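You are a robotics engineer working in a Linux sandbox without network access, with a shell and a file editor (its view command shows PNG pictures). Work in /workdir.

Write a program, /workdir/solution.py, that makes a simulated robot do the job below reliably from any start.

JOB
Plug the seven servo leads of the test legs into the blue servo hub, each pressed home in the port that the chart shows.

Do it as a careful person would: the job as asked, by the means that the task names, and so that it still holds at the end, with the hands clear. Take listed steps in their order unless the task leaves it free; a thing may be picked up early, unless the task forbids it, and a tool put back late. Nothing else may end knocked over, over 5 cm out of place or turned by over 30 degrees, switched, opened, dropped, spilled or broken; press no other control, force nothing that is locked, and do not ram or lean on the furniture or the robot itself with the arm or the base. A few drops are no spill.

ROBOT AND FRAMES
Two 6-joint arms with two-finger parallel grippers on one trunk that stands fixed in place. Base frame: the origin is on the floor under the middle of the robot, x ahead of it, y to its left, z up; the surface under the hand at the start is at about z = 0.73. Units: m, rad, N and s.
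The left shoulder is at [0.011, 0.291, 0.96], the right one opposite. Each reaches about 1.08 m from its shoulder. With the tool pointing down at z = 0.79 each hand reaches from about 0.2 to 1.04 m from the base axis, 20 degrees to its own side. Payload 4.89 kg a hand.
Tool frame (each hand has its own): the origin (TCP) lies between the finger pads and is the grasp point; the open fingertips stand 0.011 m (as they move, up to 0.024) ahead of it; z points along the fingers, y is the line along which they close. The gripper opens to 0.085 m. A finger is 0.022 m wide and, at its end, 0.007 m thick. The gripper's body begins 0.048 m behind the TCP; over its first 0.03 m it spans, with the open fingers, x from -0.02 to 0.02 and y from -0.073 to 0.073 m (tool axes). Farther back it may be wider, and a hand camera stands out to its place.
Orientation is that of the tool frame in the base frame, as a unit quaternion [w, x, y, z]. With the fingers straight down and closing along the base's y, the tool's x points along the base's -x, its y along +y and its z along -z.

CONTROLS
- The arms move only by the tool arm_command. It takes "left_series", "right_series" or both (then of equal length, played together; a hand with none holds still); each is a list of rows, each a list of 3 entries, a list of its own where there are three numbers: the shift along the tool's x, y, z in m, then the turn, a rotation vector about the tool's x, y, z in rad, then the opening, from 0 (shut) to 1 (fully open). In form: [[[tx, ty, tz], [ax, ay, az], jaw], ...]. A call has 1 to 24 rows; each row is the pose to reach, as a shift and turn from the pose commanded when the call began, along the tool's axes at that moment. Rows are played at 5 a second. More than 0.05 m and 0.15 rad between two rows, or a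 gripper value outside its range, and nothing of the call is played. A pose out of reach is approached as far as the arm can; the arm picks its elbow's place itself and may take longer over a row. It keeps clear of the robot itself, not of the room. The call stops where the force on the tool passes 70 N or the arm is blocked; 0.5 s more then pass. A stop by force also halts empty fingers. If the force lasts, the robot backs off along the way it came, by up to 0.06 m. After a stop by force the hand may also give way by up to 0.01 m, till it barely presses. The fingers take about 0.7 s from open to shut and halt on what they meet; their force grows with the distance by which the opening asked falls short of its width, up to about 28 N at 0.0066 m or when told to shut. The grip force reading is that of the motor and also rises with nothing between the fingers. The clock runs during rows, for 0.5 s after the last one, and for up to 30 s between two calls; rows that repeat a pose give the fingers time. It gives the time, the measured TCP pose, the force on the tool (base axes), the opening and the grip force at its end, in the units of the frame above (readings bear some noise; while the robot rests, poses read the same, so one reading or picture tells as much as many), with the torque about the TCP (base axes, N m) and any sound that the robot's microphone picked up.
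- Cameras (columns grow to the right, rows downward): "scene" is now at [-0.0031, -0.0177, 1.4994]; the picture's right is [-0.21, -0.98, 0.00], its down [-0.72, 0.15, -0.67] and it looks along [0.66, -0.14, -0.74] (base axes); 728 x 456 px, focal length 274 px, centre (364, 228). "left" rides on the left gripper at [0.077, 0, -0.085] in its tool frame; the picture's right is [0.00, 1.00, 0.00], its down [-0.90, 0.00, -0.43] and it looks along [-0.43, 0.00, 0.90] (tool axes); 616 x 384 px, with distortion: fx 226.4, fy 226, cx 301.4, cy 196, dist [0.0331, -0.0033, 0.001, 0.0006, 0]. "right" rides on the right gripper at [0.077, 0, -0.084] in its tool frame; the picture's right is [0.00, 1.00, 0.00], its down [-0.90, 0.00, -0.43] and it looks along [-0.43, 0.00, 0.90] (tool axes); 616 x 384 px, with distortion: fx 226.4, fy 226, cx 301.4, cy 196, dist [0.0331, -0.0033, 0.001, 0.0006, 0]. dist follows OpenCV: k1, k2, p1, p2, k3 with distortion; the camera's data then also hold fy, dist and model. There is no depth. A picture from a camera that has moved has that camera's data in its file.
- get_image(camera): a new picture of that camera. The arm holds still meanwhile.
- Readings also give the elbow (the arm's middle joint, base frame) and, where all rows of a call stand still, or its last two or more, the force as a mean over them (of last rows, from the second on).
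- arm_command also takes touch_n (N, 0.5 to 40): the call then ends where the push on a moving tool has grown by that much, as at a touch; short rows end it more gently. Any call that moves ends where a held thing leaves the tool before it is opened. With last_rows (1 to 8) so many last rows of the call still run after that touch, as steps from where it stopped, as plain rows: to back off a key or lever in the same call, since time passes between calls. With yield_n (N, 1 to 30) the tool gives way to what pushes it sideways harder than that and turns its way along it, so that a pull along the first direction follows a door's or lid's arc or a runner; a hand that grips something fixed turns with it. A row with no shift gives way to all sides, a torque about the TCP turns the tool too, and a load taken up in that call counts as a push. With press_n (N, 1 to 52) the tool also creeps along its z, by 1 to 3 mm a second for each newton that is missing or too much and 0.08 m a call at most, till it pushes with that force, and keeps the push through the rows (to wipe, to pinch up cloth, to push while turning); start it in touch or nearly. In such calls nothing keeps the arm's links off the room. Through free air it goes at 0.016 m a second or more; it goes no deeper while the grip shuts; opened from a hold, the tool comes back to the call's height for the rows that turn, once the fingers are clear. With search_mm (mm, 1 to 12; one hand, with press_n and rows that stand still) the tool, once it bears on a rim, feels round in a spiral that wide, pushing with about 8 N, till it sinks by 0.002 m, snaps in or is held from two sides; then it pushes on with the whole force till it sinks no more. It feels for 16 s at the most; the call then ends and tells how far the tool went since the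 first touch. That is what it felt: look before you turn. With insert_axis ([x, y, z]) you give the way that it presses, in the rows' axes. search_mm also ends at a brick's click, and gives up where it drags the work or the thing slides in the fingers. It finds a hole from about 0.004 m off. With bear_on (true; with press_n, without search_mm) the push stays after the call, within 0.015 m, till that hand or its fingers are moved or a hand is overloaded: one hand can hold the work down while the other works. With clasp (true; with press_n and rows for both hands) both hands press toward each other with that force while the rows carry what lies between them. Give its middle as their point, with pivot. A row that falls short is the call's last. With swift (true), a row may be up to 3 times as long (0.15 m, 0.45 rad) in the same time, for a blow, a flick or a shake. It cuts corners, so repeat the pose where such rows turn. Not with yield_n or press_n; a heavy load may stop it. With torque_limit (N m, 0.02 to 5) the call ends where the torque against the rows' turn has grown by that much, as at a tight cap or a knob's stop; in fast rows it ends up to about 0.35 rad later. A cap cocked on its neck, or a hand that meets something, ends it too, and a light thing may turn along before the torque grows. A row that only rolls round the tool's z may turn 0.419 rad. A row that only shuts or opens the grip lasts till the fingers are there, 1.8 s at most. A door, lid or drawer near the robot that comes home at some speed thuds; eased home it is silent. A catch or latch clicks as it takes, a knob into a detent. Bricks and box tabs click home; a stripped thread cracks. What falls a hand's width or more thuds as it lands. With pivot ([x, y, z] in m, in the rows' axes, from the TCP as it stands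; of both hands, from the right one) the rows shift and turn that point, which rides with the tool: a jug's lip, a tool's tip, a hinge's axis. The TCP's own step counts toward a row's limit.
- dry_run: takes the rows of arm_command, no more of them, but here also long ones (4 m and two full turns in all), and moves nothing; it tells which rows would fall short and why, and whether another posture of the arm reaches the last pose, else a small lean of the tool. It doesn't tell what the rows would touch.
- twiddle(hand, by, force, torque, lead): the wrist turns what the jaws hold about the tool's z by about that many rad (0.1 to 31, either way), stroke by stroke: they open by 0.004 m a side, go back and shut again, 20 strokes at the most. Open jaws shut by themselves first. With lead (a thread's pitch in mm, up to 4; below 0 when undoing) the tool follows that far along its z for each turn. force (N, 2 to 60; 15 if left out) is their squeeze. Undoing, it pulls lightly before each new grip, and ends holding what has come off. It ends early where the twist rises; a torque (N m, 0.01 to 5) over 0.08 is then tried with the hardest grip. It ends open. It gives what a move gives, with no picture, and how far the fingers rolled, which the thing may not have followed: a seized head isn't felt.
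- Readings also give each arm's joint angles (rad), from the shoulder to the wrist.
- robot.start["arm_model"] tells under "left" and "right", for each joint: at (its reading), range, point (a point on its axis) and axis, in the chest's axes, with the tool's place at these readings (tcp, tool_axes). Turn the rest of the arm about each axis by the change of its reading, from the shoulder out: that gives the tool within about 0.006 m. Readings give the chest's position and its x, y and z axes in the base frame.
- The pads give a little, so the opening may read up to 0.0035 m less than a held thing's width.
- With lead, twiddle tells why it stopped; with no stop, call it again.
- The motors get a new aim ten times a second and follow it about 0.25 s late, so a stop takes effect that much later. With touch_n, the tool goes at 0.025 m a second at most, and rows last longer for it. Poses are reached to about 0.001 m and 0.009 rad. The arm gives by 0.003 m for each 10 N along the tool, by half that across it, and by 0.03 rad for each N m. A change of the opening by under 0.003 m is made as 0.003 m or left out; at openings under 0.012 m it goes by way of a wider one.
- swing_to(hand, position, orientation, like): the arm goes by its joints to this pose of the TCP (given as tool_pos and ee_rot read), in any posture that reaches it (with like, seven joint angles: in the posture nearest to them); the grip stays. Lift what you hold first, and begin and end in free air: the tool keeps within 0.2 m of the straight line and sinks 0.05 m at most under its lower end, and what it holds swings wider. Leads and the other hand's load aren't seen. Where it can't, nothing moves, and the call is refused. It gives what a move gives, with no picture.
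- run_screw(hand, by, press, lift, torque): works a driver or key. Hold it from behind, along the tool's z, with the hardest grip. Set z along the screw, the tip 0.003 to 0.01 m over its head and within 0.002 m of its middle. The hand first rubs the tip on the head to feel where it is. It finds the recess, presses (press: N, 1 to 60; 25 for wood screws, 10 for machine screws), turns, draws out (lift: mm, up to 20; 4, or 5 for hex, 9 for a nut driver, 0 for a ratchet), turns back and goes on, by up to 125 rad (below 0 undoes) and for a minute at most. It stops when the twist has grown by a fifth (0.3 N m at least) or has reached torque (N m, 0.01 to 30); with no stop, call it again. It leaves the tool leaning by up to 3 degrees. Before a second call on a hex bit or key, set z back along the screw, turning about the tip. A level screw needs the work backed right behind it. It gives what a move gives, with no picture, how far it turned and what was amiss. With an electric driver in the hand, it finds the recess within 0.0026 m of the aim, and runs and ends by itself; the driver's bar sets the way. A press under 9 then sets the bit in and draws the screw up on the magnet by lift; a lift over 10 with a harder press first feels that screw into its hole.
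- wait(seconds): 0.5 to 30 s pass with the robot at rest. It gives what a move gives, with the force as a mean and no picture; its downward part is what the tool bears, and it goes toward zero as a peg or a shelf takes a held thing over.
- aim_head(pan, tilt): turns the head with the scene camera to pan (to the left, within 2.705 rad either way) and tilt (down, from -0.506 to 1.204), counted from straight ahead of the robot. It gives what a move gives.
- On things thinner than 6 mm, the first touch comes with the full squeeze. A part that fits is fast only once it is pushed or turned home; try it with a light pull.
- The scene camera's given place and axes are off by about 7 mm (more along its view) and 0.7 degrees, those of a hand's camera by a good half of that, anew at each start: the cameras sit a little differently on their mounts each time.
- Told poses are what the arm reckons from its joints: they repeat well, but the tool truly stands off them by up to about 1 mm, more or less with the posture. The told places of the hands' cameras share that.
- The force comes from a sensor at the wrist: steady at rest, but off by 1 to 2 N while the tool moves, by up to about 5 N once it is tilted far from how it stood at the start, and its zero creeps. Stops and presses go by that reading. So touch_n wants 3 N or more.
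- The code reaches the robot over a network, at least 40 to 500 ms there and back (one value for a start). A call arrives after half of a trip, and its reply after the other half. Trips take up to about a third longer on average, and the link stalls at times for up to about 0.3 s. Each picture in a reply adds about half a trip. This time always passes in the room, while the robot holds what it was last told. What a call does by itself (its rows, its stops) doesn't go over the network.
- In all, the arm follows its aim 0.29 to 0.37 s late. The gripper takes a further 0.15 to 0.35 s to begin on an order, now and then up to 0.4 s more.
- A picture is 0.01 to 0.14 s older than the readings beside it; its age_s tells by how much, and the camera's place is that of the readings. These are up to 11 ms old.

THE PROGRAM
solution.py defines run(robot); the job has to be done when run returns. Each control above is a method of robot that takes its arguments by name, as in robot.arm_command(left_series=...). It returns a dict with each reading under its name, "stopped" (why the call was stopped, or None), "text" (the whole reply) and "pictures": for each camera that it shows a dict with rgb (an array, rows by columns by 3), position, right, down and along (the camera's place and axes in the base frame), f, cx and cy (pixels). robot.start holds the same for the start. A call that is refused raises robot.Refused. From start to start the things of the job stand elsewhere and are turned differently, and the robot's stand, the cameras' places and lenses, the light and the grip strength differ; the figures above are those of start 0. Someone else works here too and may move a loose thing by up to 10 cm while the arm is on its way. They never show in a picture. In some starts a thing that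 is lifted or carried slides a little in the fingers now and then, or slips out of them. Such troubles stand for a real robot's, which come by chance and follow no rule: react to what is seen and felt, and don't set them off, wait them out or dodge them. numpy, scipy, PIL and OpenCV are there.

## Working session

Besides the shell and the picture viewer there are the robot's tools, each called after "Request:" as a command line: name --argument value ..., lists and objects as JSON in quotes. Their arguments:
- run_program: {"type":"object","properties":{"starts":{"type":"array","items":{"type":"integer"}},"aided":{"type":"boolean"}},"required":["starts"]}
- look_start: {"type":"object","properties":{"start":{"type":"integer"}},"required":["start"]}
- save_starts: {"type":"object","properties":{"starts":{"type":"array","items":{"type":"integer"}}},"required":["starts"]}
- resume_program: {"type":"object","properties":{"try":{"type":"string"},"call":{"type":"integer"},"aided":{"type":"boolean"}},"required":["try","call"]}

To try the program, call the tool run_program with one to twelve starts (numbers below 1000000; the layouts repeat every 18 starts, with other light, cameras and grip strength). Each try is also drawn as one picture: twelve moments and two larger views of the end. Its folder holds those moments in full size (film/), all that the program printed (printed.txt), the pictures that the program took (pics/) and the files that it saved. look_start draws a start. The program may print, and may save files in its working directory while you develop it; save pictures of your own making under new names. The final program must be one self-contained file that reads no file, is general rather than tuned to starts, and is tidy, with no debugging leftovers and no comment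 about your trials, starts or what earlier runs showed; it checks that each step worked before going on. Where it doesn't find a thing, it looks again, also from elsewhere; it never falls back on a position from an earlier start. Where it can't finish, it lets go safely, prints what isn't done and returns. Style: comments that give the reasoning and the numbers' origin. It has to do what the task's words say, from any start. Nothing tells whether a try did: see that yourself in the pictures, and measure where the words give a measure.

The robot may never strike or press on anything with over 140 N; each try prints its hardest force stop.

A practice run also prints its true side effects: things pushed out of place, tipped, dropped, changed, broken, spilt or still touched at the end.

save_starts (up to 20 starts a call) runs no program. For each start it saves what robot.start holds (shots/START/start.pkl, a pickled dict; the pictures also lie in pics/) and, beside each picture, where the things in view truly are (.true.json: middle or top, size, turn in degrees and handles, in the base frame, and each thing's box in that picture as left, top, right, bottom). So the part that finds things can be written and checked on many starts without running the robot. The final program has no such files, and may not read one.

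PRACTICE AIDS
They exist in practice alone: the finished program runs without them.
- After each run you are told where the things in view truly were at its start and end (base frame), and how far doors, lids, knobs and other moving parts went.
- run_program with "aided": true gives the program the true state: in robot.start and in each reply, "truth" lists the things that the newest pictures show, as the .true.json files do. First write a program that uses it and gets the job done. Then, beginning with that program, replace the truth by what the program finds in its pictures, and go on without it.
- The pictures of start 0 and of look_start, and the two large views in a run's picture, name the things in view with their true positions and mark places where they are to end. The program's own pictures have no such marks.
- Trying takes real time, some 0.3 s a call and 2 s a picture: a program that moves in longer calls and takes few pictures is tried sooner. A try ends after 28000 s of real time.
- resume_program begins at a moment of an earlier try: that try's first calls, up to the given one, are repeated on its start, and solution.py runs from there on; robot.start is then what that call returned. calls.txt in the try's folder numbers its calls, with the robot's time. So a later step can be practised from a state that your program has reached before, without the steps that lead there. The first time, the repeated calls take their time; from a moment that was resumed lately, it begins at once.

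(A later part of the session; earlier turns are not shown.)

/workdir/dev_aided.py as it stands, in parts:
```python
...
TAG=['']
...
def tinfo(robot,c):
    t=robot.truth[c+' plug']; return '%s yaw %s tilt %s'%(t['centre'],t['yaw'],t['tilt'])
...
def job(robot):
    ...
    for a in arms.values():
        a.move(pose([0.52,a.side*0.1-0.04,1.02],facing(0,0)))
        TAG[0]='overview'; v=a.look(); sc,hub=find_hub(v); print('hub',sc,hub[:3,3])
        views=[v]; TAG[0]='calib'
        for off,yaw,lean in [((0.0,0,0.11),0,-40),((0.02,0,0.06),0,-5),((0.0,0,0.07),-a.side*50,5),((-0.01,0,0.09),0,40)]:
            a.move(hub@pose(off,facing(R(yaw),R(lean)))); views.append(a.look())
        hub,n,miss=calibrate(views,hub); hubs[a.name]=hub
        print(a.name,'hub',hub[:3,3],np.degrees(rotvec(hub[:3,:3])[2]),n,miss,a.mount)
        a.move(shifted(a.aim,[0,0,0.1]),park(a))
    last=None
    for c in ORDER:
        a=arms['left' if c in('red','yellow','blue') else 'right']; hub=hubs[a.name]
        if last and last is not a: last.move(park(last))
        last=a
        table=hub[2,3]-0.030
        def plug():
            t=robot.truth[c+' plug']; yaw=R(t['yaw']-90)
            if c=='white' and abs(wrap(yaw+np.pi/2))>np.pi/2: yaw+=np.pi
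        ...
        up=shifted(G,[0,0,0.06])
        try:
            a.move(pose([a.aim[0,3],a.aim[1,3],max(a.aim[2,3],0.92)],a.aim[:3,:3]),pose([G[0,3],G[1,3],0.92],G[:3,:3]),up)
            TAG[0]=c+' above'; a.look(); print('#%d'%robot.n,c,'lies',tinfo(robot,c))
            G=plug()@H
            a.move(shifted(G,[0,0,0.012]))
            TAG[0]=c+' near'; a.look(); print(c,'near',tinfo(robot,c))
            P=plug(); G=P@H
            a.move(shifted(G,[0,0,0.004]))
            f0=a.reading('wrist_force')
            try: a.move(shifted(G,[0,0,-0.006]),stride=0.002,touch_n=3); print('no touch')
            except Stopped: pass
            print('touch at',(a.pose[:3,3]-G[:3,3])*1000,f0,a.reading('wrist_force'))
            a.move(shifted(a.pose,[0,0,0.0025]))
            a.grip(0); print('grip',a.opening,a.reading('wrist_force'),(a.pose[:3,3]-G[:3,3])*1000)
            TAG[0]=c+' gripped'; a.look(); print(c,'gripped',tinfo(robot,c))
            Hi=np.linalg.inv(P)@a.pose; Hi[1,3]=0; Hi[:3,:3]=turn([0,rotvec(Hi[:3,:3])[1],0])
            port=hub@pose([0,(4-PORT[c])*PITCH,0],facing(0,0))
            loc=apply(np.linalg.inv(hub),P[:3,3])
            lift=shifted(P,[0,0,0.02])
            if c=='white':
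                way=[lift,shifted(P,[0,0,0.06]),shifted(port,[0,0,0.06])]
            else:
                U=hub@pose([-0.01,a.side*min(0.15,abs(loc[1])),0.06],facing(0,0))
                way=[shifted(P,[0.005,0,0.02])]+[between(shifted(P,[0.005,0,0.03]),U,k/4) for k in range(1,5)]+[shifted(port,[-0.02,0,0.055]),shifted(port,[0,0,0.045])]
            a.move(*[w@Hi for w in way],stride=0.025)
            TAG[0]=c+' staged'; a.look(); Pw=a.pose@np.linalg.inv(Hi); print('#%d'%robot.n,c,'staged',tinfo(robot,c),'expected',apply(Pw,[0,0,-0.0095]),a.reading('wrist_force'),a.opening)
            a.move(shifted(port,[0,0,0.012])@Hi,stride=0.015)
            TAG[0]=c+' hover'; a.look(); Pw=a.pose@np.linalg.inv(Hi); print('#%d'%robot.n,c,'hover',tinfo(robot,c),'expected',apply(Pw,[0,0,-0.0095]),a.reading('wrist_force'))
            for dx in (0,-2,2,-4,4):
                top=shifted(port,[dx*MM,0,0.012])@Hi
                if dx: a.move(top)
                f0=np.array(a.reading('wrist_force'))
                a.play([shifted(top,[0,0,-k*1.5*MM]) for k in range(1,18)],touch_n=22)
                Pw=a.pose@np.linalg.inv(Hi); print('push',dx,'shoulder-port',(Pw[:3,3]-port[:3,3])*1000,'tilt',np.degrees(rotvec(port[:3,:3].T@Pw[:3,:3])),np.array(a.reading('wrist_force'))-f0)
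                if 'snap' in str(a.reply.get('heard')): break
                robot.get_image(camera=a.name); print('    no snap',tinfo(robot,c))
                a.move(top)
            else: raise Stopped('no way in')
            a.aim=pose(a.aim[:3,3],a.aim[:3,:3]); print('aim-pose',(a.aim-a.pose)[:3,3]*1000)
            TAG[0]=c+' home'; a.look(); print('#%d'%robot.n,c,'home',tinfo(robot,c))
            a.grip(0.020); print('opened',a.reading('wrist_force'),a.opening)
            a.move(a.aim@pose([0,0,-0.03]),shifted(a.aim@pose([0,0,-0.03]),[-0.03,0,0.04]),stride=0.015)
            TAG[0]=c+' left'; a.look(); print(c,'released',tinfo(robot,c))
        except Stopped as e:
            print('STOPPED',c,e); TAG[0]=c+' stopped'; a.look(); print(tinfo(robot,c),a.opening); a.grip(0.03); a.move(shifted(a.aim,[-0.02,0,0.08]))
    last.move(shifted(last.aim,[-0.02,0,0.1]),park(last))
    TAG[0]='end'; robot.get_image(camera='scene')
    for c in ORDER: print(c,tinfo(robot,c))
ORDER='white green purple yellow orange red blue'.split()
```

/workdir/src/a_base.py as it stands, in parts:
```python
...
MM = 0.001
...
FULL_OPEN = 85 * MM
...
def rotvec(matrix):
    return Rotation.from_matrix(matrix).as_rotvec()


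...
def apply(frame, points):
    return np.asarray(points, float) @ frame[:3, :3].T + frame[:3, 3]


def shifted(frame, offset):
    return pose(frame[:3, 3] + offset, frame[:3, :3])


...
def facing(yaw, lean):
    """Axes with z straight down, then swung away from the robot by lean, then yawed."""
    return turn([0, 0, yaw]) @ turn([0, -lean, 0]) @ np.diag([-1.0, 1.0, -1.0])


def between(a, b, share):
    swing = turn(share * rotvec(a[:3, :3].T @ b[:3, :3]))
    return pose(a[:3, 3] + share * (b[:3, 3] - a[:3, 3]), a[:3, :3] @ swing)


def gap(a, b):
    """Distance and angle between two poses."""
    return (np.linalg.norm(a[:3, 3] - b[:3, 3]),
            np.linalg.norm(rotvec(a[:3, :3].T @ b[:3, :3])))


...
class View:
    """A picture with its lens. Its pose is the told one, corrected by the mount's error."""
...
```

```bash
cd /workdir; cat > src/e_arm.py <<'E'

# ---------------------------------------------------------------- the arms

class Stopped(Exception):
    """A move ended before its goal."""


class Arm:
    """One arm with its camera, moved by absolute poses."""

    def __init__(self, robot, name):
        self.robot, self.name = robot, name
        self.side = 1 if name == "left" else -1
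        self.mount = np.zeros(6)
        self.reply = robot.start
        self.aim = self.pose
        self.jaw = min(1.0, self.opening / FULL_OPEN)

    def reading(self, what):
        return self.reply[f"{self.name}_{what}"]

    @property
    def pose(self):
        w, x, y, z = self.reading("ee_rot")
        return pose(self.reading("tool_pos"), Rotation.from_quat([x, y, z, w]).as_matrix())

    @property
    def opening(self):
        return self.reading("opening")

    @property
    def force(self):
        return np.array(self.reading("wrist_force"))

    def heard(self, sound):
        return sound in str(self.reply.get("heard"))

    def look(self):
        return View(self.robot.get_image(camera=self.name)["pictures"][self.name], self.mount)

    def rows(self, poses):
        steps = [np.linalg.inv(self.aim) @ each for each in poses]
        return {f"{self.name}_series": [[step[:3, 3].tolist(), rotvec(step[:3, :3]).tolist(), self.jaw]
                                        for step in steps]}

    def steps(self, goals, stride):
        """Poses a row apart on the straight lines through the goals."""
        poses, last = [], self.aim
        for goal in goals:
            distance, angle = gap(last, goal)
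            count = int(np.ceil(max(distance / stride, angle / 0.12, 1e-6)))
            poses += [between(last, goal, (k + 1) / count) for k in range(count)]
            last = goal
        return poses

    def play(self, poses, **options):
        """One call. Rows count from the commanded pose, which a stop resets to the measured one."""
        self.reply = self.robot.arm_command(**self.rows(poses), **options)
        if self.reply["stopped"]:
            self.aim = self.pose
            raise Stopped(self.reply["stopped"])
        self.aim = poses[-1]

    def move(self, *goals, stride=40 * MM, **options):
        """Go through the goals in free air."""
        poses = self.steps(goals, stride)
        for first in range(0, len(poses), 23):
            part = poses[first:first + 23]
            # The arm trails its aim by up to 0.37 s: a still row lets it settle.
            self.play(part + part[-1:], **options)
            distance, angle = gap(self.pose, self.aim)
            # The commanded pose is never told. Readings scatter round it by joint friction, so
            # half of a small difference is taken over, and all of a large one.
            self.aim = between(self.aim, self.pose, 0.5 if distance < 1.5 * MM else 1.0)
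            if distance > 12 * MM or angle > 0.06:
                raise Stopped("the pose is out of reach")

    def bear(self, goal):
        """Command a pose that contact may keep the tool from reaching; the arm acts as a spring."""
        self.play(self.steps([goal], 1.5 * MM) + [goal] * 2)

    def grip(self, width):
        self.jaw = width / FULL_OPEN
        self.play([self.aim])

E
python3 - <<'E'
s=open('/workdir/dev_aided.py').read()
old=s[s.index("            a.move(shifted(G,[0,0,0.004]))"):s.index("            a.grip(0);")]
s=s.replace(old,"            a.move(shifted(G,[0,0,0.0007]),stride=0.004,touch_n=6)\n")
old=s[s.index("            for dx in (0,-2"):s.index("            TAG[0]=c+' home'")]
new='''            for dx in (0,-2,2,-4,4):
                seat=shifted(port,[dx*MM-0.5*MM,0,0])@Hi
                if dx: a.move(shifted(seat,[0,0,0.012]))
                f0=a.force; snapped=False; goal=shifted(seat,[0,0,0.004]); lasth=99
                for k in range(7):
                    a.bear(goal); F=a.force-f0; Pw=a.pose@np.linalg.inv(Hi); h=(Pw[2,3]-port[2,3])*1000
                    print('  push',dx,k,(Pw[:3,3]-port[:3,3])*1000,F); snapped|=a.heard('snap')
                    if F[2]>17 and (snapped or lasth-h<0.7): break
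                    lasth=h
                    goal=shifted(goal,[0,0,-min(6,(22-F[2])/2.2)*MM])
                    if k==0: goal[:2,3]=a.pose[:2,3]
                if snapped: break
                robot.get_image(camera=a.name); print('    no snap',tinfo(robot,c))
                a.move(shifted(seat,[0,0,0.012]),stride=0.005)
            else: raise Stopped('no way in')
            goal=pose(a.pose[:3,3]+[0.3*MM,0,-0.5*MM],a.aim[:3,:3]); a.bear(goal); Pw=a.pose@np.linalg.inv(Hi); print('  eased',(Pw[:3,3]-port[:3,3])*1000,a.force-f0)
'''
s=s.replace(old,new)
s=s.replace("a.move(shifted(port,[0,0,0.012])@Hi,stride=0.015)","a.move(shifted(port,[-0.0005,0,0.012])@Hi,stride=0.015)")
s=s.replace("        a.move(shifted(a.aim,[0,0,0.1]),park(a))\n    last","""        if a.name=='left':
            a.move(hub@pose([0,0.1,0.2],facing(0,R(40))),hub@pose([0.04,0.28,0.24],facing(0,R(35)))); TAG[0]='chart'; a.look()
            a.move(park(a))
        else: a.move(shifted(a.aim,[0,0,0.1]))
    last""")
s=s.replace("TAG[0]=c+' gripped'; a.look(); print(c,'gripped',tinfo(robot,c))\n","Hi=np.linalg.inv(P)@a.pose; a.move(shifted(a.aim,[0,0,0.015]),stride=0.01); TAG[0]=c+' lifted'; a.look(); print(c,'lifted',tinfo(robot,c),'expected',apply(a.pose@np.linalg.inv(Hi),[0,0,-0.0095]))\n").replace("Hi=np.linalg.inv(P)@a.pose; Hi[1,3]=0;","Hi[1,3]=0;")
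s=s.replace("            TAG[0]=c+' left'; a.look(); print(c,'released',tinfo(robot,c))\n","")
s=s.replace("    TAG[0]='end'; robot.get_image(camera='scene')\n","    TAG[0]='end'; robot.get_image(camera='scene')\n").replace("    last.move(shifted(last.aim,[-0.02,0,0.1]),park(last))","    last.move(shifted(last.aim,[-0.02,0,0.03]),hub@pose([-0.04,0,0.11],facing(0,R(25)))); TAG[0]='check'; last.look(); last.move(park(last))")
s=s.replace("print('STOPPED',c,e); TAG[0]=c+' stopped'; a.look(); print(tinfo(robot,c),a.opening); a.grip(0.03); a.move(shifted(a.aim,[-0.02,0,0.08]))","print('STOPPED',c,e,a.opening); TAG[0]=c+' stopped'; a.look(); print(tinfo(robot,c),a.opening); a.grip(0.03); a.move(shifted(a.aim,[-0.02,0,0.08])); a.move(pose([0.52,a.side*0.1-0.04,1.0],facing(0,0))); a.look(); print(tinfo(robot,c))")
open('/workdir/dev_aided.py','w').write(s)
E
cat src/a_base.py src/b_hub.py src/e_arm.py dev_aided.py > solution.py; python3 -c "import solution"
```

```text
(no output)
```

Request:
run_program --starts '[2,5,7,11,13,16]' --aided true

```text
start 2: the program ran to its end; ended at 292 s after 160 calls; force stops 1, the hardest at 70 N; side effects: none; picture: runs/013_start2/film.png
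truly, at the start (base frame, m): red lead middle [0.662, 0.026, 0.759]; red plug middle [0.516, 0.137, 0.735], turned 96.0 degrees; yellow lead middle [0.663, 0.003, 0.747]; yellow plug middle [0.55, 0.08, 0.735], turned 89.0 degrees; blue lead middle [0.643, -0.026, 0.735]; blue plug middle [0.53, 0.03, 0.735], turned 98.0 degrees; white lead middle [0.675, -0.151, 0.779]; white plug middle [0.644, -0.088, 0.735], turned 8.0 degrees; green lead middle [0.609, -0.262, 0.737]; green plug middle [0.479, -0.34, 0.735], turned 86.0 degrees; orange lead middle [0.667, -0.293, 0.747]; orange plug middle [0.548, -0.352, 0.735], turned 98.0 degrees; purple lead middle [0.665, -0.334, 0.76]; purple plug middle [0.532, -0.463, 0.735], turned 85.0 degrees; port chart middle [0.841, 0.177, 0.815], turned -69.0 degrees; mini servo middle [0.642, -0.61, 0.749], turned -82.0 degrees
truly, at the end (base frame, m): red lead middle [0.665, -0.058, 0.785]; red plug middle [0.556, -0.095, 0.771], turned 91.0 degrees; yellow lead middle [0.605, -0.115, 0.778]; yellow plug middle [0.556, -0.206, 0.771], turned 90.0 degrees; blue lead middle [0.635, -0.062, 0.77]; blue plug middle [0.556, -0.066, 0.77], turned 90.0 degrees; white lead middle [0.675, -0.151, 0.779]; white plug middle [0.644, -0.088, 0.735], turned 8.0 degrees; green lead middle [0.624, -0.162, 0.789]; green plug middle [0.556, -0.123, 0.771], turned 90.0 degrees; orange lead middle [0.637, -0.256, 0.77]; orange plug middle [0.556, -0.234, 0.77], turned 90.0 degrees; purple lead middle [0.635, -0.227, 0.784]; purple plug middle [0.556, -0.15, 0.77], turned 90.0 degrees; mini servo middle [0.526, -0.61, 0.749], turned -99.0 degrees; mini servo middle [0.584, -0.61, 0.749], turned -78.0 degrees
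49] [1.3, 1.2, 1.4] 0.0151
#107 orange hover [0.557, -0.235, 0.782] yaw 90.0 tilt 1 expected [ 0.5564 -0.2347  0.7816] [1.8, 0.9, 1.2]
  push 0 0 [-0.4415  0.1345  7.0077] [-0.5  0.4  6.9]
  push 0 1 [-0.3761  0.4537  4.2361] [-0.5 -0.4 13.9]
   #110 heard snap stop None
  push 0 2 [-0.5243  0.6535  0.2986] [-0.9 -0.4 11.9]
  push 0 3 [-0.5956  0.7542  0.0575] [-1.2 -0.7 24.1]
  eased [-0.459   0.8173  0.2176] [ 0.5 -0.3  3.2]
#113 orange home [0.556, -0.234, 0.77] yaw 90.0 tilt 0
opened [1.4, -1.3, 2.1] 0.0195
#118 red lies [0.516, 0.137, 0.735] yaw 96.0 tilt 90
red near [0.516, 0.137, 0.735] yaw 96.0 tilt 90
grip 0.0147 [-1.0, -1.6, -1.2] [ 0.0507  0.3921 -0.1406]
red lifted [0.516, 0.138, 0.751] yaw 96.0 tilt 90 expected [0.5158 0.1372 0.7523]
#126 red staged [0.557, -0.095, 0.817] yaw 90.0 tilt 1 expected [ 0.5566 -0.0948  0.8161] [0.4, -0.7, 0.8] 0.0147
#128 red hover [0.557, -0.094, 0.783] yaw 90.0 tilt 1 expected [ 0.5564 -0.0938  0.7829] [0.7, -0.9, 1.7]
  push 0 0 [-1.7312 -0.1565  6.1838] [-3.4 -0.4  3.4]
  push 0 1 [-1.8527 -0.4409  3.8921] [-1.8  1.  10. ]
   #131 heard snap stop None
  push 0 2 [-1.8853 -0.4409 -0.7568] [-1.2  1.7 10.9]
  push 0 3 [-1.9095 -0.4707 -0.8448] [-2.2  3.7 21.5]
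  eased [-1.8634 -0.4566 -0.7659] [-0.2  0.9  1.3]
#134 red home [0.556, -0.094, 0.77] yaw 90.0 tilt 1
opened [0.0, 1.6, 1.6] 0.0195
#138 blue lies [0.53, 0.03, 0.735] yaw 98.0 tilt 90
blue near [0.53, 0.03, 0.735] yaw 98.0 tilt 90
grip 0.0151 [-1.1, -0.5, 0.2] [ 0.4202 -0.1739  0.6594]
blue lifted [0.53, 0.03, 0.75] yaw 98.0 tilt 90 expected [0.5298 0.0298 0.7516]
#146 blue staged [0.558, -0.066, 0.815] yaw 90.0 tilt 1 expected [ 0.5572 -0.0662  0.8155] [0.5, -0.2, 0.5] 0.0147
#148 blue hover [0.558, -0.066, 0.783] yaw 90.0 tilt 1 expected [ 0.5572 -0.0659  0.7827] [-0.3, -1.3, 0.6]
  push 0 0 [-0.6482  0.1953  6.4478] [ 0.1 -0.1  5. ]
  push 0 1 [-0.7352 -0.2512  4.3126] [-0.7  1.6 11.7]
   #151 heard snap stop None
  push 0 2 [-1.0352 -0.2149 -0.1871] [ 0.5 -0.3 12.8]
  push 0 3 [-0.9359 -0.278  -0.3505] [-0.4  1.2 21.4]
  eased [-0.9484 -0.2855 -0.252 ] [1.7 0.5 3.3]
#154 blue home [0.557, -0.066, 0.77] yaw 90.0 tilt 3
opened [0.5, 0.7, 0.0] 0.0195
white [0.644, -0.088, 0.735] yaw 8.0 tilt 90
green [0.556, -0.123, 0.771] yaw 90.0 tilt 2
purple [0.556, -0.15, 0.77] yaw 90.0 tilt 0
yellow [0.556, -0.206, 0.771] yaw 90.0 tilt 1
orange [0.556, -0.234, 0.77] yaw 90.0 tilt 0
red [0.556, -0.095, 0.771] yaw 91.0 tilt 4
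blue [0.556, -0.066, 0.77] yaw 90.0 tilt 1

start 5: the program ran to its end; ended at 350 s after 197 calls; force stops 0; side effects: none; picture: runs/013_start5/film.png
truly, at the start (base frame, m): red lead middle [0.711, 0.178, 0.759]; red plug middle [0.567, 0.301, 0.735], turned 87.0 degrees; yellow lead middle [0.716, 0.154, 0.747]; yellow plug middle [0.611, 0.239, 0.735], turned 91.0 degrees; blue lead middle [0.665, 0.121, 0.738]; blue plug middle [0.542, 0.211, 0.735], turned 89.0 degrees; white lead middle [0.707, -0.001, 0.779]; white plug middle [0.66, 0.062, 0.735], turned 7.0 degrees; green lead middle [0.659, -0.115, 0.738]; green plug middle [0.531, -0.198, 0.736], turned 94.0 degrees; orange lead middle [0.671, -0.152, 0.748]; orange plug middle [0.54, -0.256, 0.735], turned 93.0 degrees; purple lead middle [0.696, -0.179, 0.759]; purple plug middle [0.552, -0.314, 0.735], turned 98.0 degrees; port chart middle [0.866, 0.334, 0.815], turned -77.0 degrees; mini servo middle [0.576, -0.46, 0.749], turned -99.0 degrees
truly, at the end (base frame, m): red lead middle [0.715, 0.094, 0.784]; red plug middle [0.606, 0.055, 0.771], turned 91.0 degrees; yellow lead middle [0.635, 0.072, 0.764]; yellow plug middle [0.541, -0.006, 0.741], turned 135.0 degrees; blue lead middle [0.682, 0.084, 0.777]; blue plug middle [0.606, 0.084, 0.77], turned 90.0 degrees; white lead middle [0.682, -0.024, 0.816]; white plug middle [0.607, -0.027, 0.771], turned 89.0 degrees; green lead middle [0.679, -0.011, 0.776]; green plug middle [0.606, 0.027, 0.772], turned 90.0 degrees; orange lead middle [0.687, -0.099, 0.779]; orange plug middle [0.606, -0.084, 0.77], turned 90.0 degrees; purple lead middle [0.702, -0.072, 0.787]; purple plug middle [0.606, 0.0, 0.77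], turned 90.0 degrees; mini servo middle [0.576, -0.46, 0.749], turned -99.0 degrees; mini servo middle [0.57, -0.535, 0.749], turned -84.0 degrees
061 -0.0846  0.8146] [-1.6, -0.3, -1.9] 0.0147
#144 orange hover [0.605, -0.085, 0.782] yaw 90.0 tilt 1 expected [ 0.6055 -0.0842  0.7815] [-1.2, -0.8, -1.5]
  push 0 0 [-0.0146  0.4897  7.0243] [-0.4 -0.4  6.2]
  push 0 1 [-0.0331  0.7099  4.0663] [-0.7 -1.2 13.8]
   #147 heard snap stop None
  push 0 2 [0.0139 0.9553 0.4034] [-1.3 -1.5 12.5]
  push 0 3 [-0.059   1.0001  0.2847] [-2.  -2.  21.1]
  eased [0.038  0.9727 0.2875] [ 0.4 -0.5  2.8]
#150 orange home [0.606, -0.084, 0.77] yaw 90.0 tilt 0
opened [-1.0, -0.8, -1.8] 0.0195
#155 red lies [0.567, 0.301, 0.735] yaw 87.0 tilt 90
red near [0.567, 0.301, 0.735] yaw 87.0 tilt 90
grip 0.0147 [1.5, -0.9, 0.1] [0.0836 0.3551 1.1733]
red lifted [0.567, 0.301, 0.75] yaw 87.0 tilt 90 expected [0.5668 0.301  0.7504]
#163 red staged [0.607, 0.056, 0.816] yaw 90.0 tilt 1 expected [0.6066 0.0563 0.8159] [-3.5, 1.4, 1.1] 0.0147
#165 red hover [0.607, 0.056, 0.782] yaw 90.0 tilt 1 expected [0.6059 0.0556 0.7825] [-3.3, 2.7, 2.3]
  push 0 0 [-0.9819 -0.7128  6.6782] [-3.3 -1.4  6.6]
  push 0 1 [-0.9532 -0.5847  4.4641] [-3.7  1.5 13.2]
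   #168 heard snap stop None
  push 0 2 [-1.0058 -0.548   0.2026] [-1.1  1.4 12.3]
  push 0 3 [-1.0253 -0.6284  0.1519] [-4.6  2.2 21.2]
  eased [-0.9822 -0.5673  0.1781] [0.5 0.  2.5]
#171 red home [0.606, 0.056, 0.77] yaw 90.0 tilt 0
opened [-3.5, 2.1, 1.3] 0.0195
#175 blue lies [0.542, 0.211, 0.735] yaw 89.0 tilt 90
blue near [0.542, 0.211, 0.735] yaw 89.0 tilt 90
grip 0.0153 [1.0, -1.4, -0.1] [-0.2363  0.4852  0.6733]
blue lifted [0.542, 0.212, 0.751] yaw 88.0 tilt 90 expected [0.542  0.2109 0.7511]
#183 blue staged [0.606, 0.084, 0.815] yaw 90.0 tilt 1 expected [0.606  0.084  0.8145] [-3.7, 1.9, 0.9] 0.0153
#185 blue hover [0.606, 0.084, 0.783] yaw 90.0 tilt 1 expected [0.6063 0.0841 0.7827] [-3.3, 2.3, 1.0]
  push 0 0 [-0.6372 -0.1948  6.6844] [-0.6  0.6  5.2]
  push 0 1 [-0.8105 -0.5942  4.0657] [-0.9  1.1 13.5]
   #188 heard snap stop None
  push 0 2 [-0.6769 -0.4765 -0.0877] [-1.4  1.4 12.8]
  push 0 3 [-0.7513 -0.5199 -0.2048] [-2.7  2.9 21.6]
  eased [-0.7372 -0.4948 -0.1156] [ 2.5 -0.1  3.2]
#191 blue home [0.606, 0.084, 0.77] yaw 90.0 tilt 0
opened [-3.5, 4.1, 1.9] 0.0195
white [0.607, -0.027, 0.771] yaw 89.0 tilt 5
green [0.606, 0.027, 0.772] yaw 90.0 tilt 4
purple [0.606, 0.0, 0.77] yaw 90.0 tilt 1
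yellow [0.541, -0.006, 0.741] yaw 135.0 tilt 59
orange [0.606, -0.084, 0.77] yaw 90.0 tilt 0
red [0.606, 0.055, 0.771] yaw 91.0 tilt 1
blue [0.606, 0.084, 0.77] yaw 90.0 tilt 0

start 7: the program ran to its end; ended at 328 s after 182 calls; force stops 0; side effects: none; picture: runs/013_start7/film.png
truly, at the start (base frame, m): red lead middle [0.716, 0.077, 0.759]; red plug middle [0.576, 0.195, 0.735], turned 92.0 degrees; yellow lead middle [0.672, 0.055, 0.75]; yellow plug middle [0.543, 0.155, 0.735], turned 94.0 degrees; blue lead middle [0.704, 0.03, 0.735]; blue plug middle [0.605, 0.114, 0.735], turned 84.0 degrees; white lead middle [0.714, -0.096, 0.779]; white plug middle [0.684, -0.03, 0.735], turned -1.0 degrees; green lead middle [0.675, -0.216, 0.735]; green plug middle [0.549, -0.276, 0.735], turned 90.0 degrees; orange lead middle [0.712, -0.248, 0.747]; orange plug middle [0.593, -0.308, 0.735], turned 85.0 degrees; purple lead middle [0.705, -0.286, 0.761]; purple plug middle [0.573, -0.42, 0.735], turned 82.0 degrees; port chart middle [0.919, 0.087, 0.815], turned -84.0 degrees; mini servo middle [0.576, -0.56, 0.749], turned -99.0 degrees
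truly, at the end (base frame, m): red lead middle [0.715, -0.009, 0.787]; red plug middle [0.606, -0.045, 0.771], turned 90.0 degrees; yellow lead middle [0.666, -0.076, 0.784]; yellow plug middle [0.606, -0.156, 0.771], turned 90.0 degrees; blue lead middle [0.685, -0.014, 0.772]; blue plug middle [0.606, -0.016, 0.771], turned 90.0 degrees; white lead middle [0.679, -0.129, 0.818]; white plug middle [0.606, -0.127, 0.771], turned 89.0 degrees; green lead middle [0.673, -0.134, 0.78]; green plug middle [0.607, -0.073, 0.771], turned 89.0 degrees; orange lead middle [0.692, -0.205, 0.772]; orange plug middle [0.606, -0.184, 0.77], turned 91.0 degrees; purple lead middle [0.694, -0.172, 0.788]; purple plug middle [0.606, -0.1, 0.77], turned 90.0 degrees; mini servo middle [0.576, -0.56, 0.749], turned -99.0 degrees; mini servo middle [0.634, -0.56, 0.749], turned -78.0 degrees
 yaw 90.0 tilt 0 expected [ 0.6067 -0.1845  0.8141] [-1.9, 1.8, -0.7] 0.0148
#130 orange hover [0.607, -0.185, 0.782] yaw 90.0 tilt 0 expected [ 0.6068 -0.1846  0.7817] [-1.6, 1.5, -0.8]
  push 0 0 [-0.5609 -0.0683  7.1791] [-1.3  0.3  6. ]
   #132 heard snap stop None
  push 0 1 [-0.5284  0.3594  0.8248] [0.6 0.  7.2]
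  push 0 2 [-0.4862  0.343   0.7032] [-1.1 -0.2 18.1]
  eased [-0.523   0.2775  0.6491] [0.9 0.1 2.8]
#135 orange home [0.606, -0.184, 0.77] yaw 91.0 tilt 1
opened [-2.2, -0.4, 0.5] 0.0196
#140 red lies [0.576, 0.195, 0.735] yaw 92.0 tilt 90
red near [0.576, 0.195, 0.735] yaw 92.0 tilt 90
grip 0.0148 [1.5, -0.3, 0.5] [-0.0289 -0.0702  0.9581]
red lifted [0.575, 0.195, 0.75] yaw 92.0 tilt 90 expected [0.5762 0.1951 0.751 ]
#148 red staged [0.608, -0.044, 0.815] yaw 90.0 tilt 0 expected [ 0.607  -0.0435  0.8159] [-0.1, -0.3, -0.4] 0.0148
#150 red hover [0.607, -0.043, 0.782] yaw 90.0 tilt 0 expected [ 0.6061 -0.0433  0.7826] [0.4, -0.7, 0.1]
  push 0 0 [-1.1949 -0.0591  7.2183] [-2.5  1.2  6.2]
  push 0 1 [-1.3718 -0.5861  4.8784] [-1.1  2.6 12.9]
   #153 heard snap stop None
  push 0 2 [-1.0189 -0.5045  0.4402] [ 0.1  1.4 12.2]
  push 0 3 [-0.9918 -0.5491  0.4266] [-1.6  2.8 20.8]
  eased [-0.9476 -0.5224  0.5562] [0.3 0.1 2.7]
#156 red home [0.606, -0.044, 0.77] yaw 90.0 tilt 1
opened [-0.3, -0.4, -0.5] 0.02
#160 blue lies [0.605, 0.114, 0.735] yaw 84.0 tilt 90
blue near [0.605, 0.114, 0.735] yaw 84.0 tilt 90
grip 0.0152 [1.8, -0.1, 1.0] [ 0.1507 -0.3921  0.6581]
blue lifted [0.605, 0.114, 0.751] yaw 84.0 tilt 90 expected [0.6049 0.114  0.7515]
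#168 blue staged [0.608, -0.015, 0.815] yaw 90.0 tilt 1 expected [ 0.6071 -0.0155  0.8155] [0.3, -0.3, -0.5] 0.0152
#170 blue hover [0.608, -0.015, 0.782] yaw 90.0 tilt 1 expected [ 0.6066 -0.0152  0.7819] [0.1, 0.0, -0.3]
  push 0 0 [-0.6651  0.2572  6.7389] [-2.5  0.7  6.3]
  push 0 1 [-0.786  -0.4326  4.3572] [-1.8 -1.3 12.3]
   #173 heard snap stop None
  push 0 2 [-0.7385 -0.4691  0.0944] [-0.9 -2.2 13. ]
  push 0 3 [-0.7236 -0.5512 -0.0143] [-4.1 -1.1 20.8]
  eased [-0.717  -0.5599  0.076 ] [ 1.1 -1.1  3. ]
#176 blue home [0.607, -0.016, 0.77] yaw 90.0 tilt 3
opened [-0.3, 1.5, 0.2] 0.0196
white [0.606, -0.127, 0.771] yaw 89.0 tilt 4
green [0.607, -0.073, 0.771] yaw 89.0 tilt 4
purple [0.606, -0.1, 0.77] yaw 90.0 tilt 0
yellow [0.606, -0.156, 0.771] yaw 90.0 tilt 1
orange [0.606, -0.184, 0.77] yaw 91.0 tilt 0
red [0.606, -0.045, 0.771] yaw 90.0 tilt 3
blue [0.606, -0.016, 0.771] yaw 90.0 tilt 1

start 11: the program ran to its end; ended at 295 s after 196 calls; force stops 0; side effects: none; picture: runs/013_start11/film.png
truly, at the start (base frame, m): red lead middle [0.686, 0.121, 0.758]; red plug middle [0.557, 0.225, 0.735], turned 86.0 degrees; yellow lead middle [0.621, 0.106, 0.749]; yellow plug middle [0.499, 0.219, 0.735], turned 92.0 degrees; blue lead middle [0.612, 0.068, 0.738]; blue plug middle [0.485, 0.152, 0.735], turned 91.0 degrees; white lead middle [0.668, -0.085, 0.781]; white plug middle [0.631, -0.048, 0.735], turned -3.0 degrees; green lead middle [0.625, -0.157, 0.735]; green plug middle [0.497, -0.188, 0.735], turned 94.0 degrees; orange lead middle [0.674, -0.195, 0.747]; orange plug middle [0.565, -0.252, 0.735], turned 90.0 degrees; purple lead middle [0.679, -0.233, 0.759]; purple plug middle [0.552, -0.37, 0.735], turned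 93.0 degrees; mini servo middle [0.526, -0.51, 0.749], turned -99.0 degrees; mini servo middle [0.584, -0.51, 0.749], turned -78.0 degrees
truly, at the end (base frame, m): red lead middle [0.661, 0.047, 0.778]; red plug middle [0.556, 0.006, 0.771], turned 90.0 degrees; yellow lead middle [0.613, -0.029, 0.776]; yellow plug middle [0.556, -0.106, 0.771], turned 90.0 degrees; blue lead middle [0.629, 0.036, 0.765]; blue plug middle [0.556, 0.034, 0.77], turned 90.0 degrees; white lead middle [0.629, -0.077, 0.813]; white plug middle [0.556, -0.077, 0.771], turned 89.0 degrees; green lead middle [0.625, -0.157, 0.735]; green plug middle [0.497, -0.188, 0.735], turned 94.0 degrees; orange lead middle [0.635, -0.157, 0.771]; orange plug middle [0.556, -0.134, 0.77], turned 90.0 degrees; purple lead middle [0.635, -0.138, 0.784]; purple plug middle [0.559, -0.049, 0.776], turned -5.0 degrees; mini servo middle [0.526, -0.51, 0.749], turned -99.0 degrees; mini servo middle [0.584, -0.51, 0.749], turned -78.0 degrees
4 22.5]
    no snap [0.555, -0.133, 0.777] yaw 90.0 tilt 2
  push -2 0 [-2.586  -0.2642  9.1555] [-1.4 -1.9 12.2]
  push -2 1 [-2.6561 -0.1819  9.137 ] [-2.  -2.7 20.7]
    no snap [0.553, -0.133, 0.779] yaw 90.0 tilt 2
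  push 2 0 [ 0.5183 -0.1275  8.0811] [-2.4 -2.   9.9]
  push 2 1 [ 0.329 -0.645  5.246] [-1.5 -4.7 15. ]
   #147 heard snap stop None
  push 2 2 [ 0.2815 -0.7449  1.3086] [-1.7 -4.  14.2]
  push 2 3 [ 0.2436 -0.7627  1.237 ] [-2.3 -4.9 21. ]
  eased [ 0.3025 -0.7469  1.2915] [ 0.  -0.3  3.2]
#150 orange home [0.556, -0.134, 0.77] yaw 90.0 tilt 0
opened [-0.6, -1.6, 1.4] 0.0195
#155 red lies [0.557, 0.225, 0.735] yaw 86.0 tilt 90
red near [0.557, 0.225, 0.735] yaw 86.0 tilt 90
grip 0.0147 [0.1, -3.2, 2.4] [ 0.301  -0.1603  0.4303]
red lifted [0.557, 0.225, 0.751] yaw 86.0 tilt 90 expected [0.5571 0.225  0.7512]
#163 red staged [0.556, 0.006, 0.814] yaw 90.0 tilt 0 expected [0.5557 0.0068 0.8145] [2.1, 1.4, -0.8] 0.0147
#165 red hover [0.556, 0.005, 0.782] yaw 90.0 tilt 0 expected [0.5556 0.0056 0.7819] [1.6, 1.2, -0.8]
  push 0 0 [ 0.2577 -0.0202  7.8788] [3.3 1.  8.6]
   #167 heard snap stop None
  push 0 1 [0.3899 0.3601 0.9258] [1.4 1.5 6.9]
  push 0 2 [0.3878 0.1342 0.6605] [-0.3  3.6 19.9]
  eased [0.4581 0.226  0.7471] [1.6 1.  3.3]
#170 red home [0.556, 0.006, 0.77] yaw 90.0 tilt 0
opened [2.4, 0.9, -1.2] 0.0198
#174 blue lies [0.485, 0.152, 0.735] yaw 91.0 tilt 90
blue near [0.485, 0.152, 0.735] yaw 91.0 tilt 90
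grip 0.0147 [-0.3, -2.8, 2.4] [ 0.5637 -0.0852  0.7303]
blue lifted [0.485, 0.152, 0.751] yaw 91.0 tilt 90 expected [0.4847 0.1519 0.7507]
#182 blue staged [0.556, 0.035, 0.815] yaw 90.0 tilt 1 expected [0.5555 0.0348 0.8145] [2.8, 1.1, -1.8] 0.0147
#184 blue hover [0.555, 0.033, 0.782] yaw 90.0 tilt 1 expected [0.5552 0.0337 0.7815] [2.7, 1.5, -1.1]
  push 0 0 [ 0.1948 -0.3253  6.8875] [-0.2  1.1  7.3]
  push 0 1 [0.1598 0.3915 4.3162] [-0.7  1.4 12.6]
   #187 heard snap stop None
  push 0 2 [ 0.1803  0.437  -0.0675] [-0.6  3.8 14.9]
  push 0 3 [ 0.2444  0.4085 -0.1378] [-1.3  1.8 20.9]
  eased [ 0.2776  0.3752 -0.103 ] [-0.1 -0.8  3.8]
#190 blue home [0.556, 0.034, 0.77] yaw 90.0 tilt 0
opened [1.1, 3.6, 0.6] 0.0195
white [0.556, -0.077, 0.771] yaw 89.0 tilt 2
green [0.497, -0.188, 0.735] yaw 94.0 tilt 90
purple [0.559, -0.049, 0.776] yaw -5.0 tilt 52
yellow [0.556, -0.106, 0.771] yaw 90.0 tilt 1
orange [0.556, -0.134, 0.77] yaw 90.0 tilt 0
red [0.556, 0.006, 0.771] yaw 90.0 tilt 1
blue [0.556, 0.034, 0.77] yaw 90.0 tilt 0

start 13: the program crashed; ended at 10 s after 5 calls; force stops 0; side effects: none; picture: runs/013_start13/film.png
truly, at the start (base frame, m): red lead middle [0.752, 0.084, 0.76]; red plug middle [0.622, 0.228, 0.735], turned 93.0 degrees; yellow lead middle [0.732, 0.047, 0.748]; yellow plug middle [0.59, 0.117, 0.735], turned 90.0 degrees; blue lead middle [0.747, 0.02, 0.735]; blue plug middle [0.644, 0.077, 0.735], turned 87.0 degrees; white lead middle [0.767, -0.099, 0.779]; white plug middle [0.74, -0.034, 0.735], turned -2.0 degrees; green lead middle [0.729, -0.221, 0.735]; green plug middle [0.607, -0.285, 0.735], turned 84.0 degrees; orange lead middle [0.733, -0.253, 0.748]; orange plug middle [0.604, -0.351, 0.735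], turned 97.0 degrees; purple lead middle [0.787, -0.277, 0.759]; purple plug middle [0.668, -0.389, 0.735], turned 82.0 degrees; mini servo middle [0.626, -0.56, 0.749], turned -99.0 degrees; mini servo middle [0.684, -0.56, 0.749], turned -78.0 degrees
truly, at the end (base frame, m): red lead middle [0.752, 0.084, 0.76]; red plug middle [0.622, 0.228, 0.735], turned 93.0 degrees; yellow lead middle [0.732, 0.047, 0.748]; yellow plug middle [0.59, 0.117, 0.735], turned 90.0 degrees; blue lead middle [0.747, 0.02, 0.735]; blue plug middle [0.644, 0.077, 0.735], turned 87.0 degrees; white lead middle [0.767, -0.099, 0.779]; white plug middle [0.74, -0.034, 0.735], turned -2.0 degrees; green lead middle [0.729, -0.221, 0.735]; green plug middle [0.607, -0.285, 0.735], turned 84.0 degrees; orange lead middle [0.733, -0.253, 0.748]; orange plug middle [0.604, -0.351, 0.735], turned 97.0 degrees; purple lead middle [0.787, -0.277, 0.759]; purple plug middle [0.668, -0.389, 0.735], turned 82.0 degrees; mini servo middle [0.626, -0.56, 0.749], turned -99.0 degrees; port chart middle [0.965, 0.062, 0.815], turned -80.0 degrees
hub 0.578819215297699 [ 0.658 -0.1    0.76 ]
Traceback (most recent call last):
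  File "solution.py", line 344, in run
    try: job(robot)
         ~~~^^^^^^^
  File "solution.py", line 358, in job
    a.move(hub@pose(off,facing(R(yaw),R(lean)))); views.append(a.look())
    ~~~~~~^^^^^^^^^^^^^^^^^^^^^^^^^^^^^^^^^^^^^^
  File "solution.py", line 312, in move
    raise Stopped("the pose is out of reach")
<run_path>.Stopped: the pose is out of reach

start 16: the program ran to its end; ended at 294 s after 176 calls; force stops 0; side effects: none; picture: runs/013_start16/film.png
truly, at the start (base frame, m): red lead middle [0.73, 0.182, 0.759]; red plug middle [0.611, 0.324, 0.735], turned 83.0 degrees; yellow lead middle [0.693, 0.147, 0.747]; yellow plug middle [0.561, 0.212, 0.735], turned 90.0 degrees; blue lead middle [0.677, 0.118, 0.735]; blue plug middle [0.552, 0.179, 0.735], turned 89.0 degrees; white lead middle [0.709, -0.003, 0.779]; white plug middle [0.673, 0.058, 0.735], turned -4.0 degrees; green lead middle [0.691, -0.123, 0.735]; green plug middle [0.575, -0.183, 0.735], turned 90.0 degrees; orange lead middle [0.707, -0.151, 0.747]; orange plug middle [0.588, -0.225, 0.735], turned 91.0 degrees; purple lead middle [0.734, -0.177, 0.759]; purple plug middle [0.611, -0.294, 0.735], turned 90.0 degrees; mini servo middle [0.576, -0.46, 0.749], turned -99.0 degrees; mini servo middle [0.634, -0.46, 0.749], turned -78.0 degrees
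truly, at the end (base frame, m): red lead middle [0.713, 0.091, 0.787]; red plug middle [0.606, 0.055, 0.771], turned 91.0 degrees; yellow lead middle [0.655, 0.035, 0.779]; yellow plug middle [0.606, -0.056, 0.771], turned 90.0 degrees; blue lead middle [0.686, 0.087, 0.772]; blue plug middle [0.606, 0.084, 0.77], turned 90.0 degrees; white lead middle [0.683, -0.023, 0.816]; white plug middle [0.606, -0.027, 0.771], turned 89.0 degrees; green lead middle [0.672, -0.034, 0.783]; green plug middle [0.606, 0.027, 0.771], turned 89.0 degrees; orange lead middle [0.689, -0.105, 0.774]; orange plug middle [0.606, -0.084, 0.77], turned 90.0 degrees; purple lead middle [0.681, -0.077, 0.784]; purple plug middle [0.606, 0.0, 0.77], turned 90.0 degrees; mini servo middle [0.576, -0.46, 0.749], turned -99.0 degrees; mini servo middle [0.57, -0.535, 0.749], turned -84.0 degrees
.6055 -0.085   0.8151] [0.8, -3.0, 0.7] 0.0149
#123 orange hover [0.606, -0.085, 0.782] yaw 90.0 tilt 1 expected [ 0.6051 -0.0851  0.7822] [0.8, -3.4, 1.2]
  push 0 0 [-0.3825  0.2065  7.5744] [-1.2  0.   6.4]
   #125 heard snap stop None
  push 0 1 [-0.63   0.763  1.239] [-2.4  2.   6.8]
  push 0 2 [-0.4242  0.5463  0.6986] [-4.   0.4 16.5]
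  push 0 3 [-0.4006  0.5848  0.5749] [-4.4  0.3 23.4]
  eased [-0.3952  0.5997  0.6873] [ 0.  -0.2  2.6]
#129 orange home [0.606, -0.084, 0.77] yaw 90.0 tilt 0
opened [0.3, -6.2, 3.1] 0.0195
#134 red lies [0.611, 0.324, 0.735] yaw 83.0 tilt 90
red near [0.611, 0.324, 0.735] yaw 83.0 tilt 90
grip 0.0149 [0.9, 1.3, 0.1] [-0.417   0.0912  1.0134]
red lifted [0.612, 0.323, 0.75] yaw 83.0 tilt 90 expected [0.6108 0.3241 0.7513]
#142 red staged [0.608, 0.056, 0.817] yaw 90.0 tilt 1 expected [0.6076 0.0569 0.8163] [-0.8, -0.2, 0.1] 0.0149
#144 red hover [0.607, 0.056, 0.784] yaw 90.0 tilt 1 expected [0.6063 0.0571 0.7835] [-0.3, -0.1, 0.9]
  push 0 0 [-0.7262  0.5846  6.0639] [-0.2  0.5  4.2]
  push 0 1 [-0.5667  0.0783  3.5936] [ 0.1  1.  12.1]
   #147 heard snap stop None
  push 0 2 [-0.8667  0.2783 -0.8064] [-1.4  1.  11.9]
  push 0 3 [-0.8886  0.0975 -0.9595] [-4.2  2.4 21.2]
  eased [-0.8393  0.1775 -0.9273] [0.4 0.4 2.1]
#150 red home [0.607, 0.056, 0.77] yaw 90.0 tilt 3
opened [-0.3, 0.7, 0.9] 0.0195
#154 blue lies [0.552, 0.179, 0.735] yaw 89.0 tilt 90
blue near [0.552, 0.179, 0.735] yaw 89.0 tilt 90
grip 0.0152 [0.4, 0.7, -0.3] [0.3637 0.1852 0.6134]
blue lifted [0.552, 0.178, 0.751] yaw 89.0 tilt 90 expected [0.5517 0.179  0.7519]
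#162 blue staged [0.607, 0.084, 0.815] yaw 90.0 tilt 1 expected [0.6067 0.0845 0.8155] [-0.1, 0.1, 0.1] 0.0152
#164 blue hover [0.607, 0.084, 0.783] yaw 90.0 tilt 1 expected [0.6068 0.0846 0.7828] [-0.2, -0.2, -0.2]
  push 0 0 [-0.9342 -0.2791  6.7959] [-1.1  0.3  4.8]
  push 0 1 [-0.8541 -0.1787  4.0142] [-1.5  1.8 13.2]
   #167 heard snap stop None
  push 0 2 [-1.0222 -0.1979 -0.1392] [-1.   1.  11.9]
  push 0 3 [-1.0438 -0.4243 -0.3188] [-2.3  2.1 21.2]
  eased [-0.9342 -0.3791 -0.2041] [-0.2  0.7  3.4]
#170 blue home [0.606, 0.084, 0.77] yaw 90.0 tilt 1
opened [-0.2, 1.5, -0.1] 0.0195
white [0.606, -0.027, 0.771] yaw 89.0 tilt 5
green [0.606, 0.027, 0.771] yaw 89.0 tilt 5
purple [0.606, 0.0, 0.77] yaw 90.0 tilt 0
yellow [0.606, -0.056, 0.771] yaw 90.0 tilt 1
orange [0.606, -0.084, 0.77] yaw 90.0 tilt 0
red [0.606, 0.055, 0.771] yaw 91.0 tilt 3
blue [0.606, 0.084, 0.77] yaw 90.0 tilt 0
```

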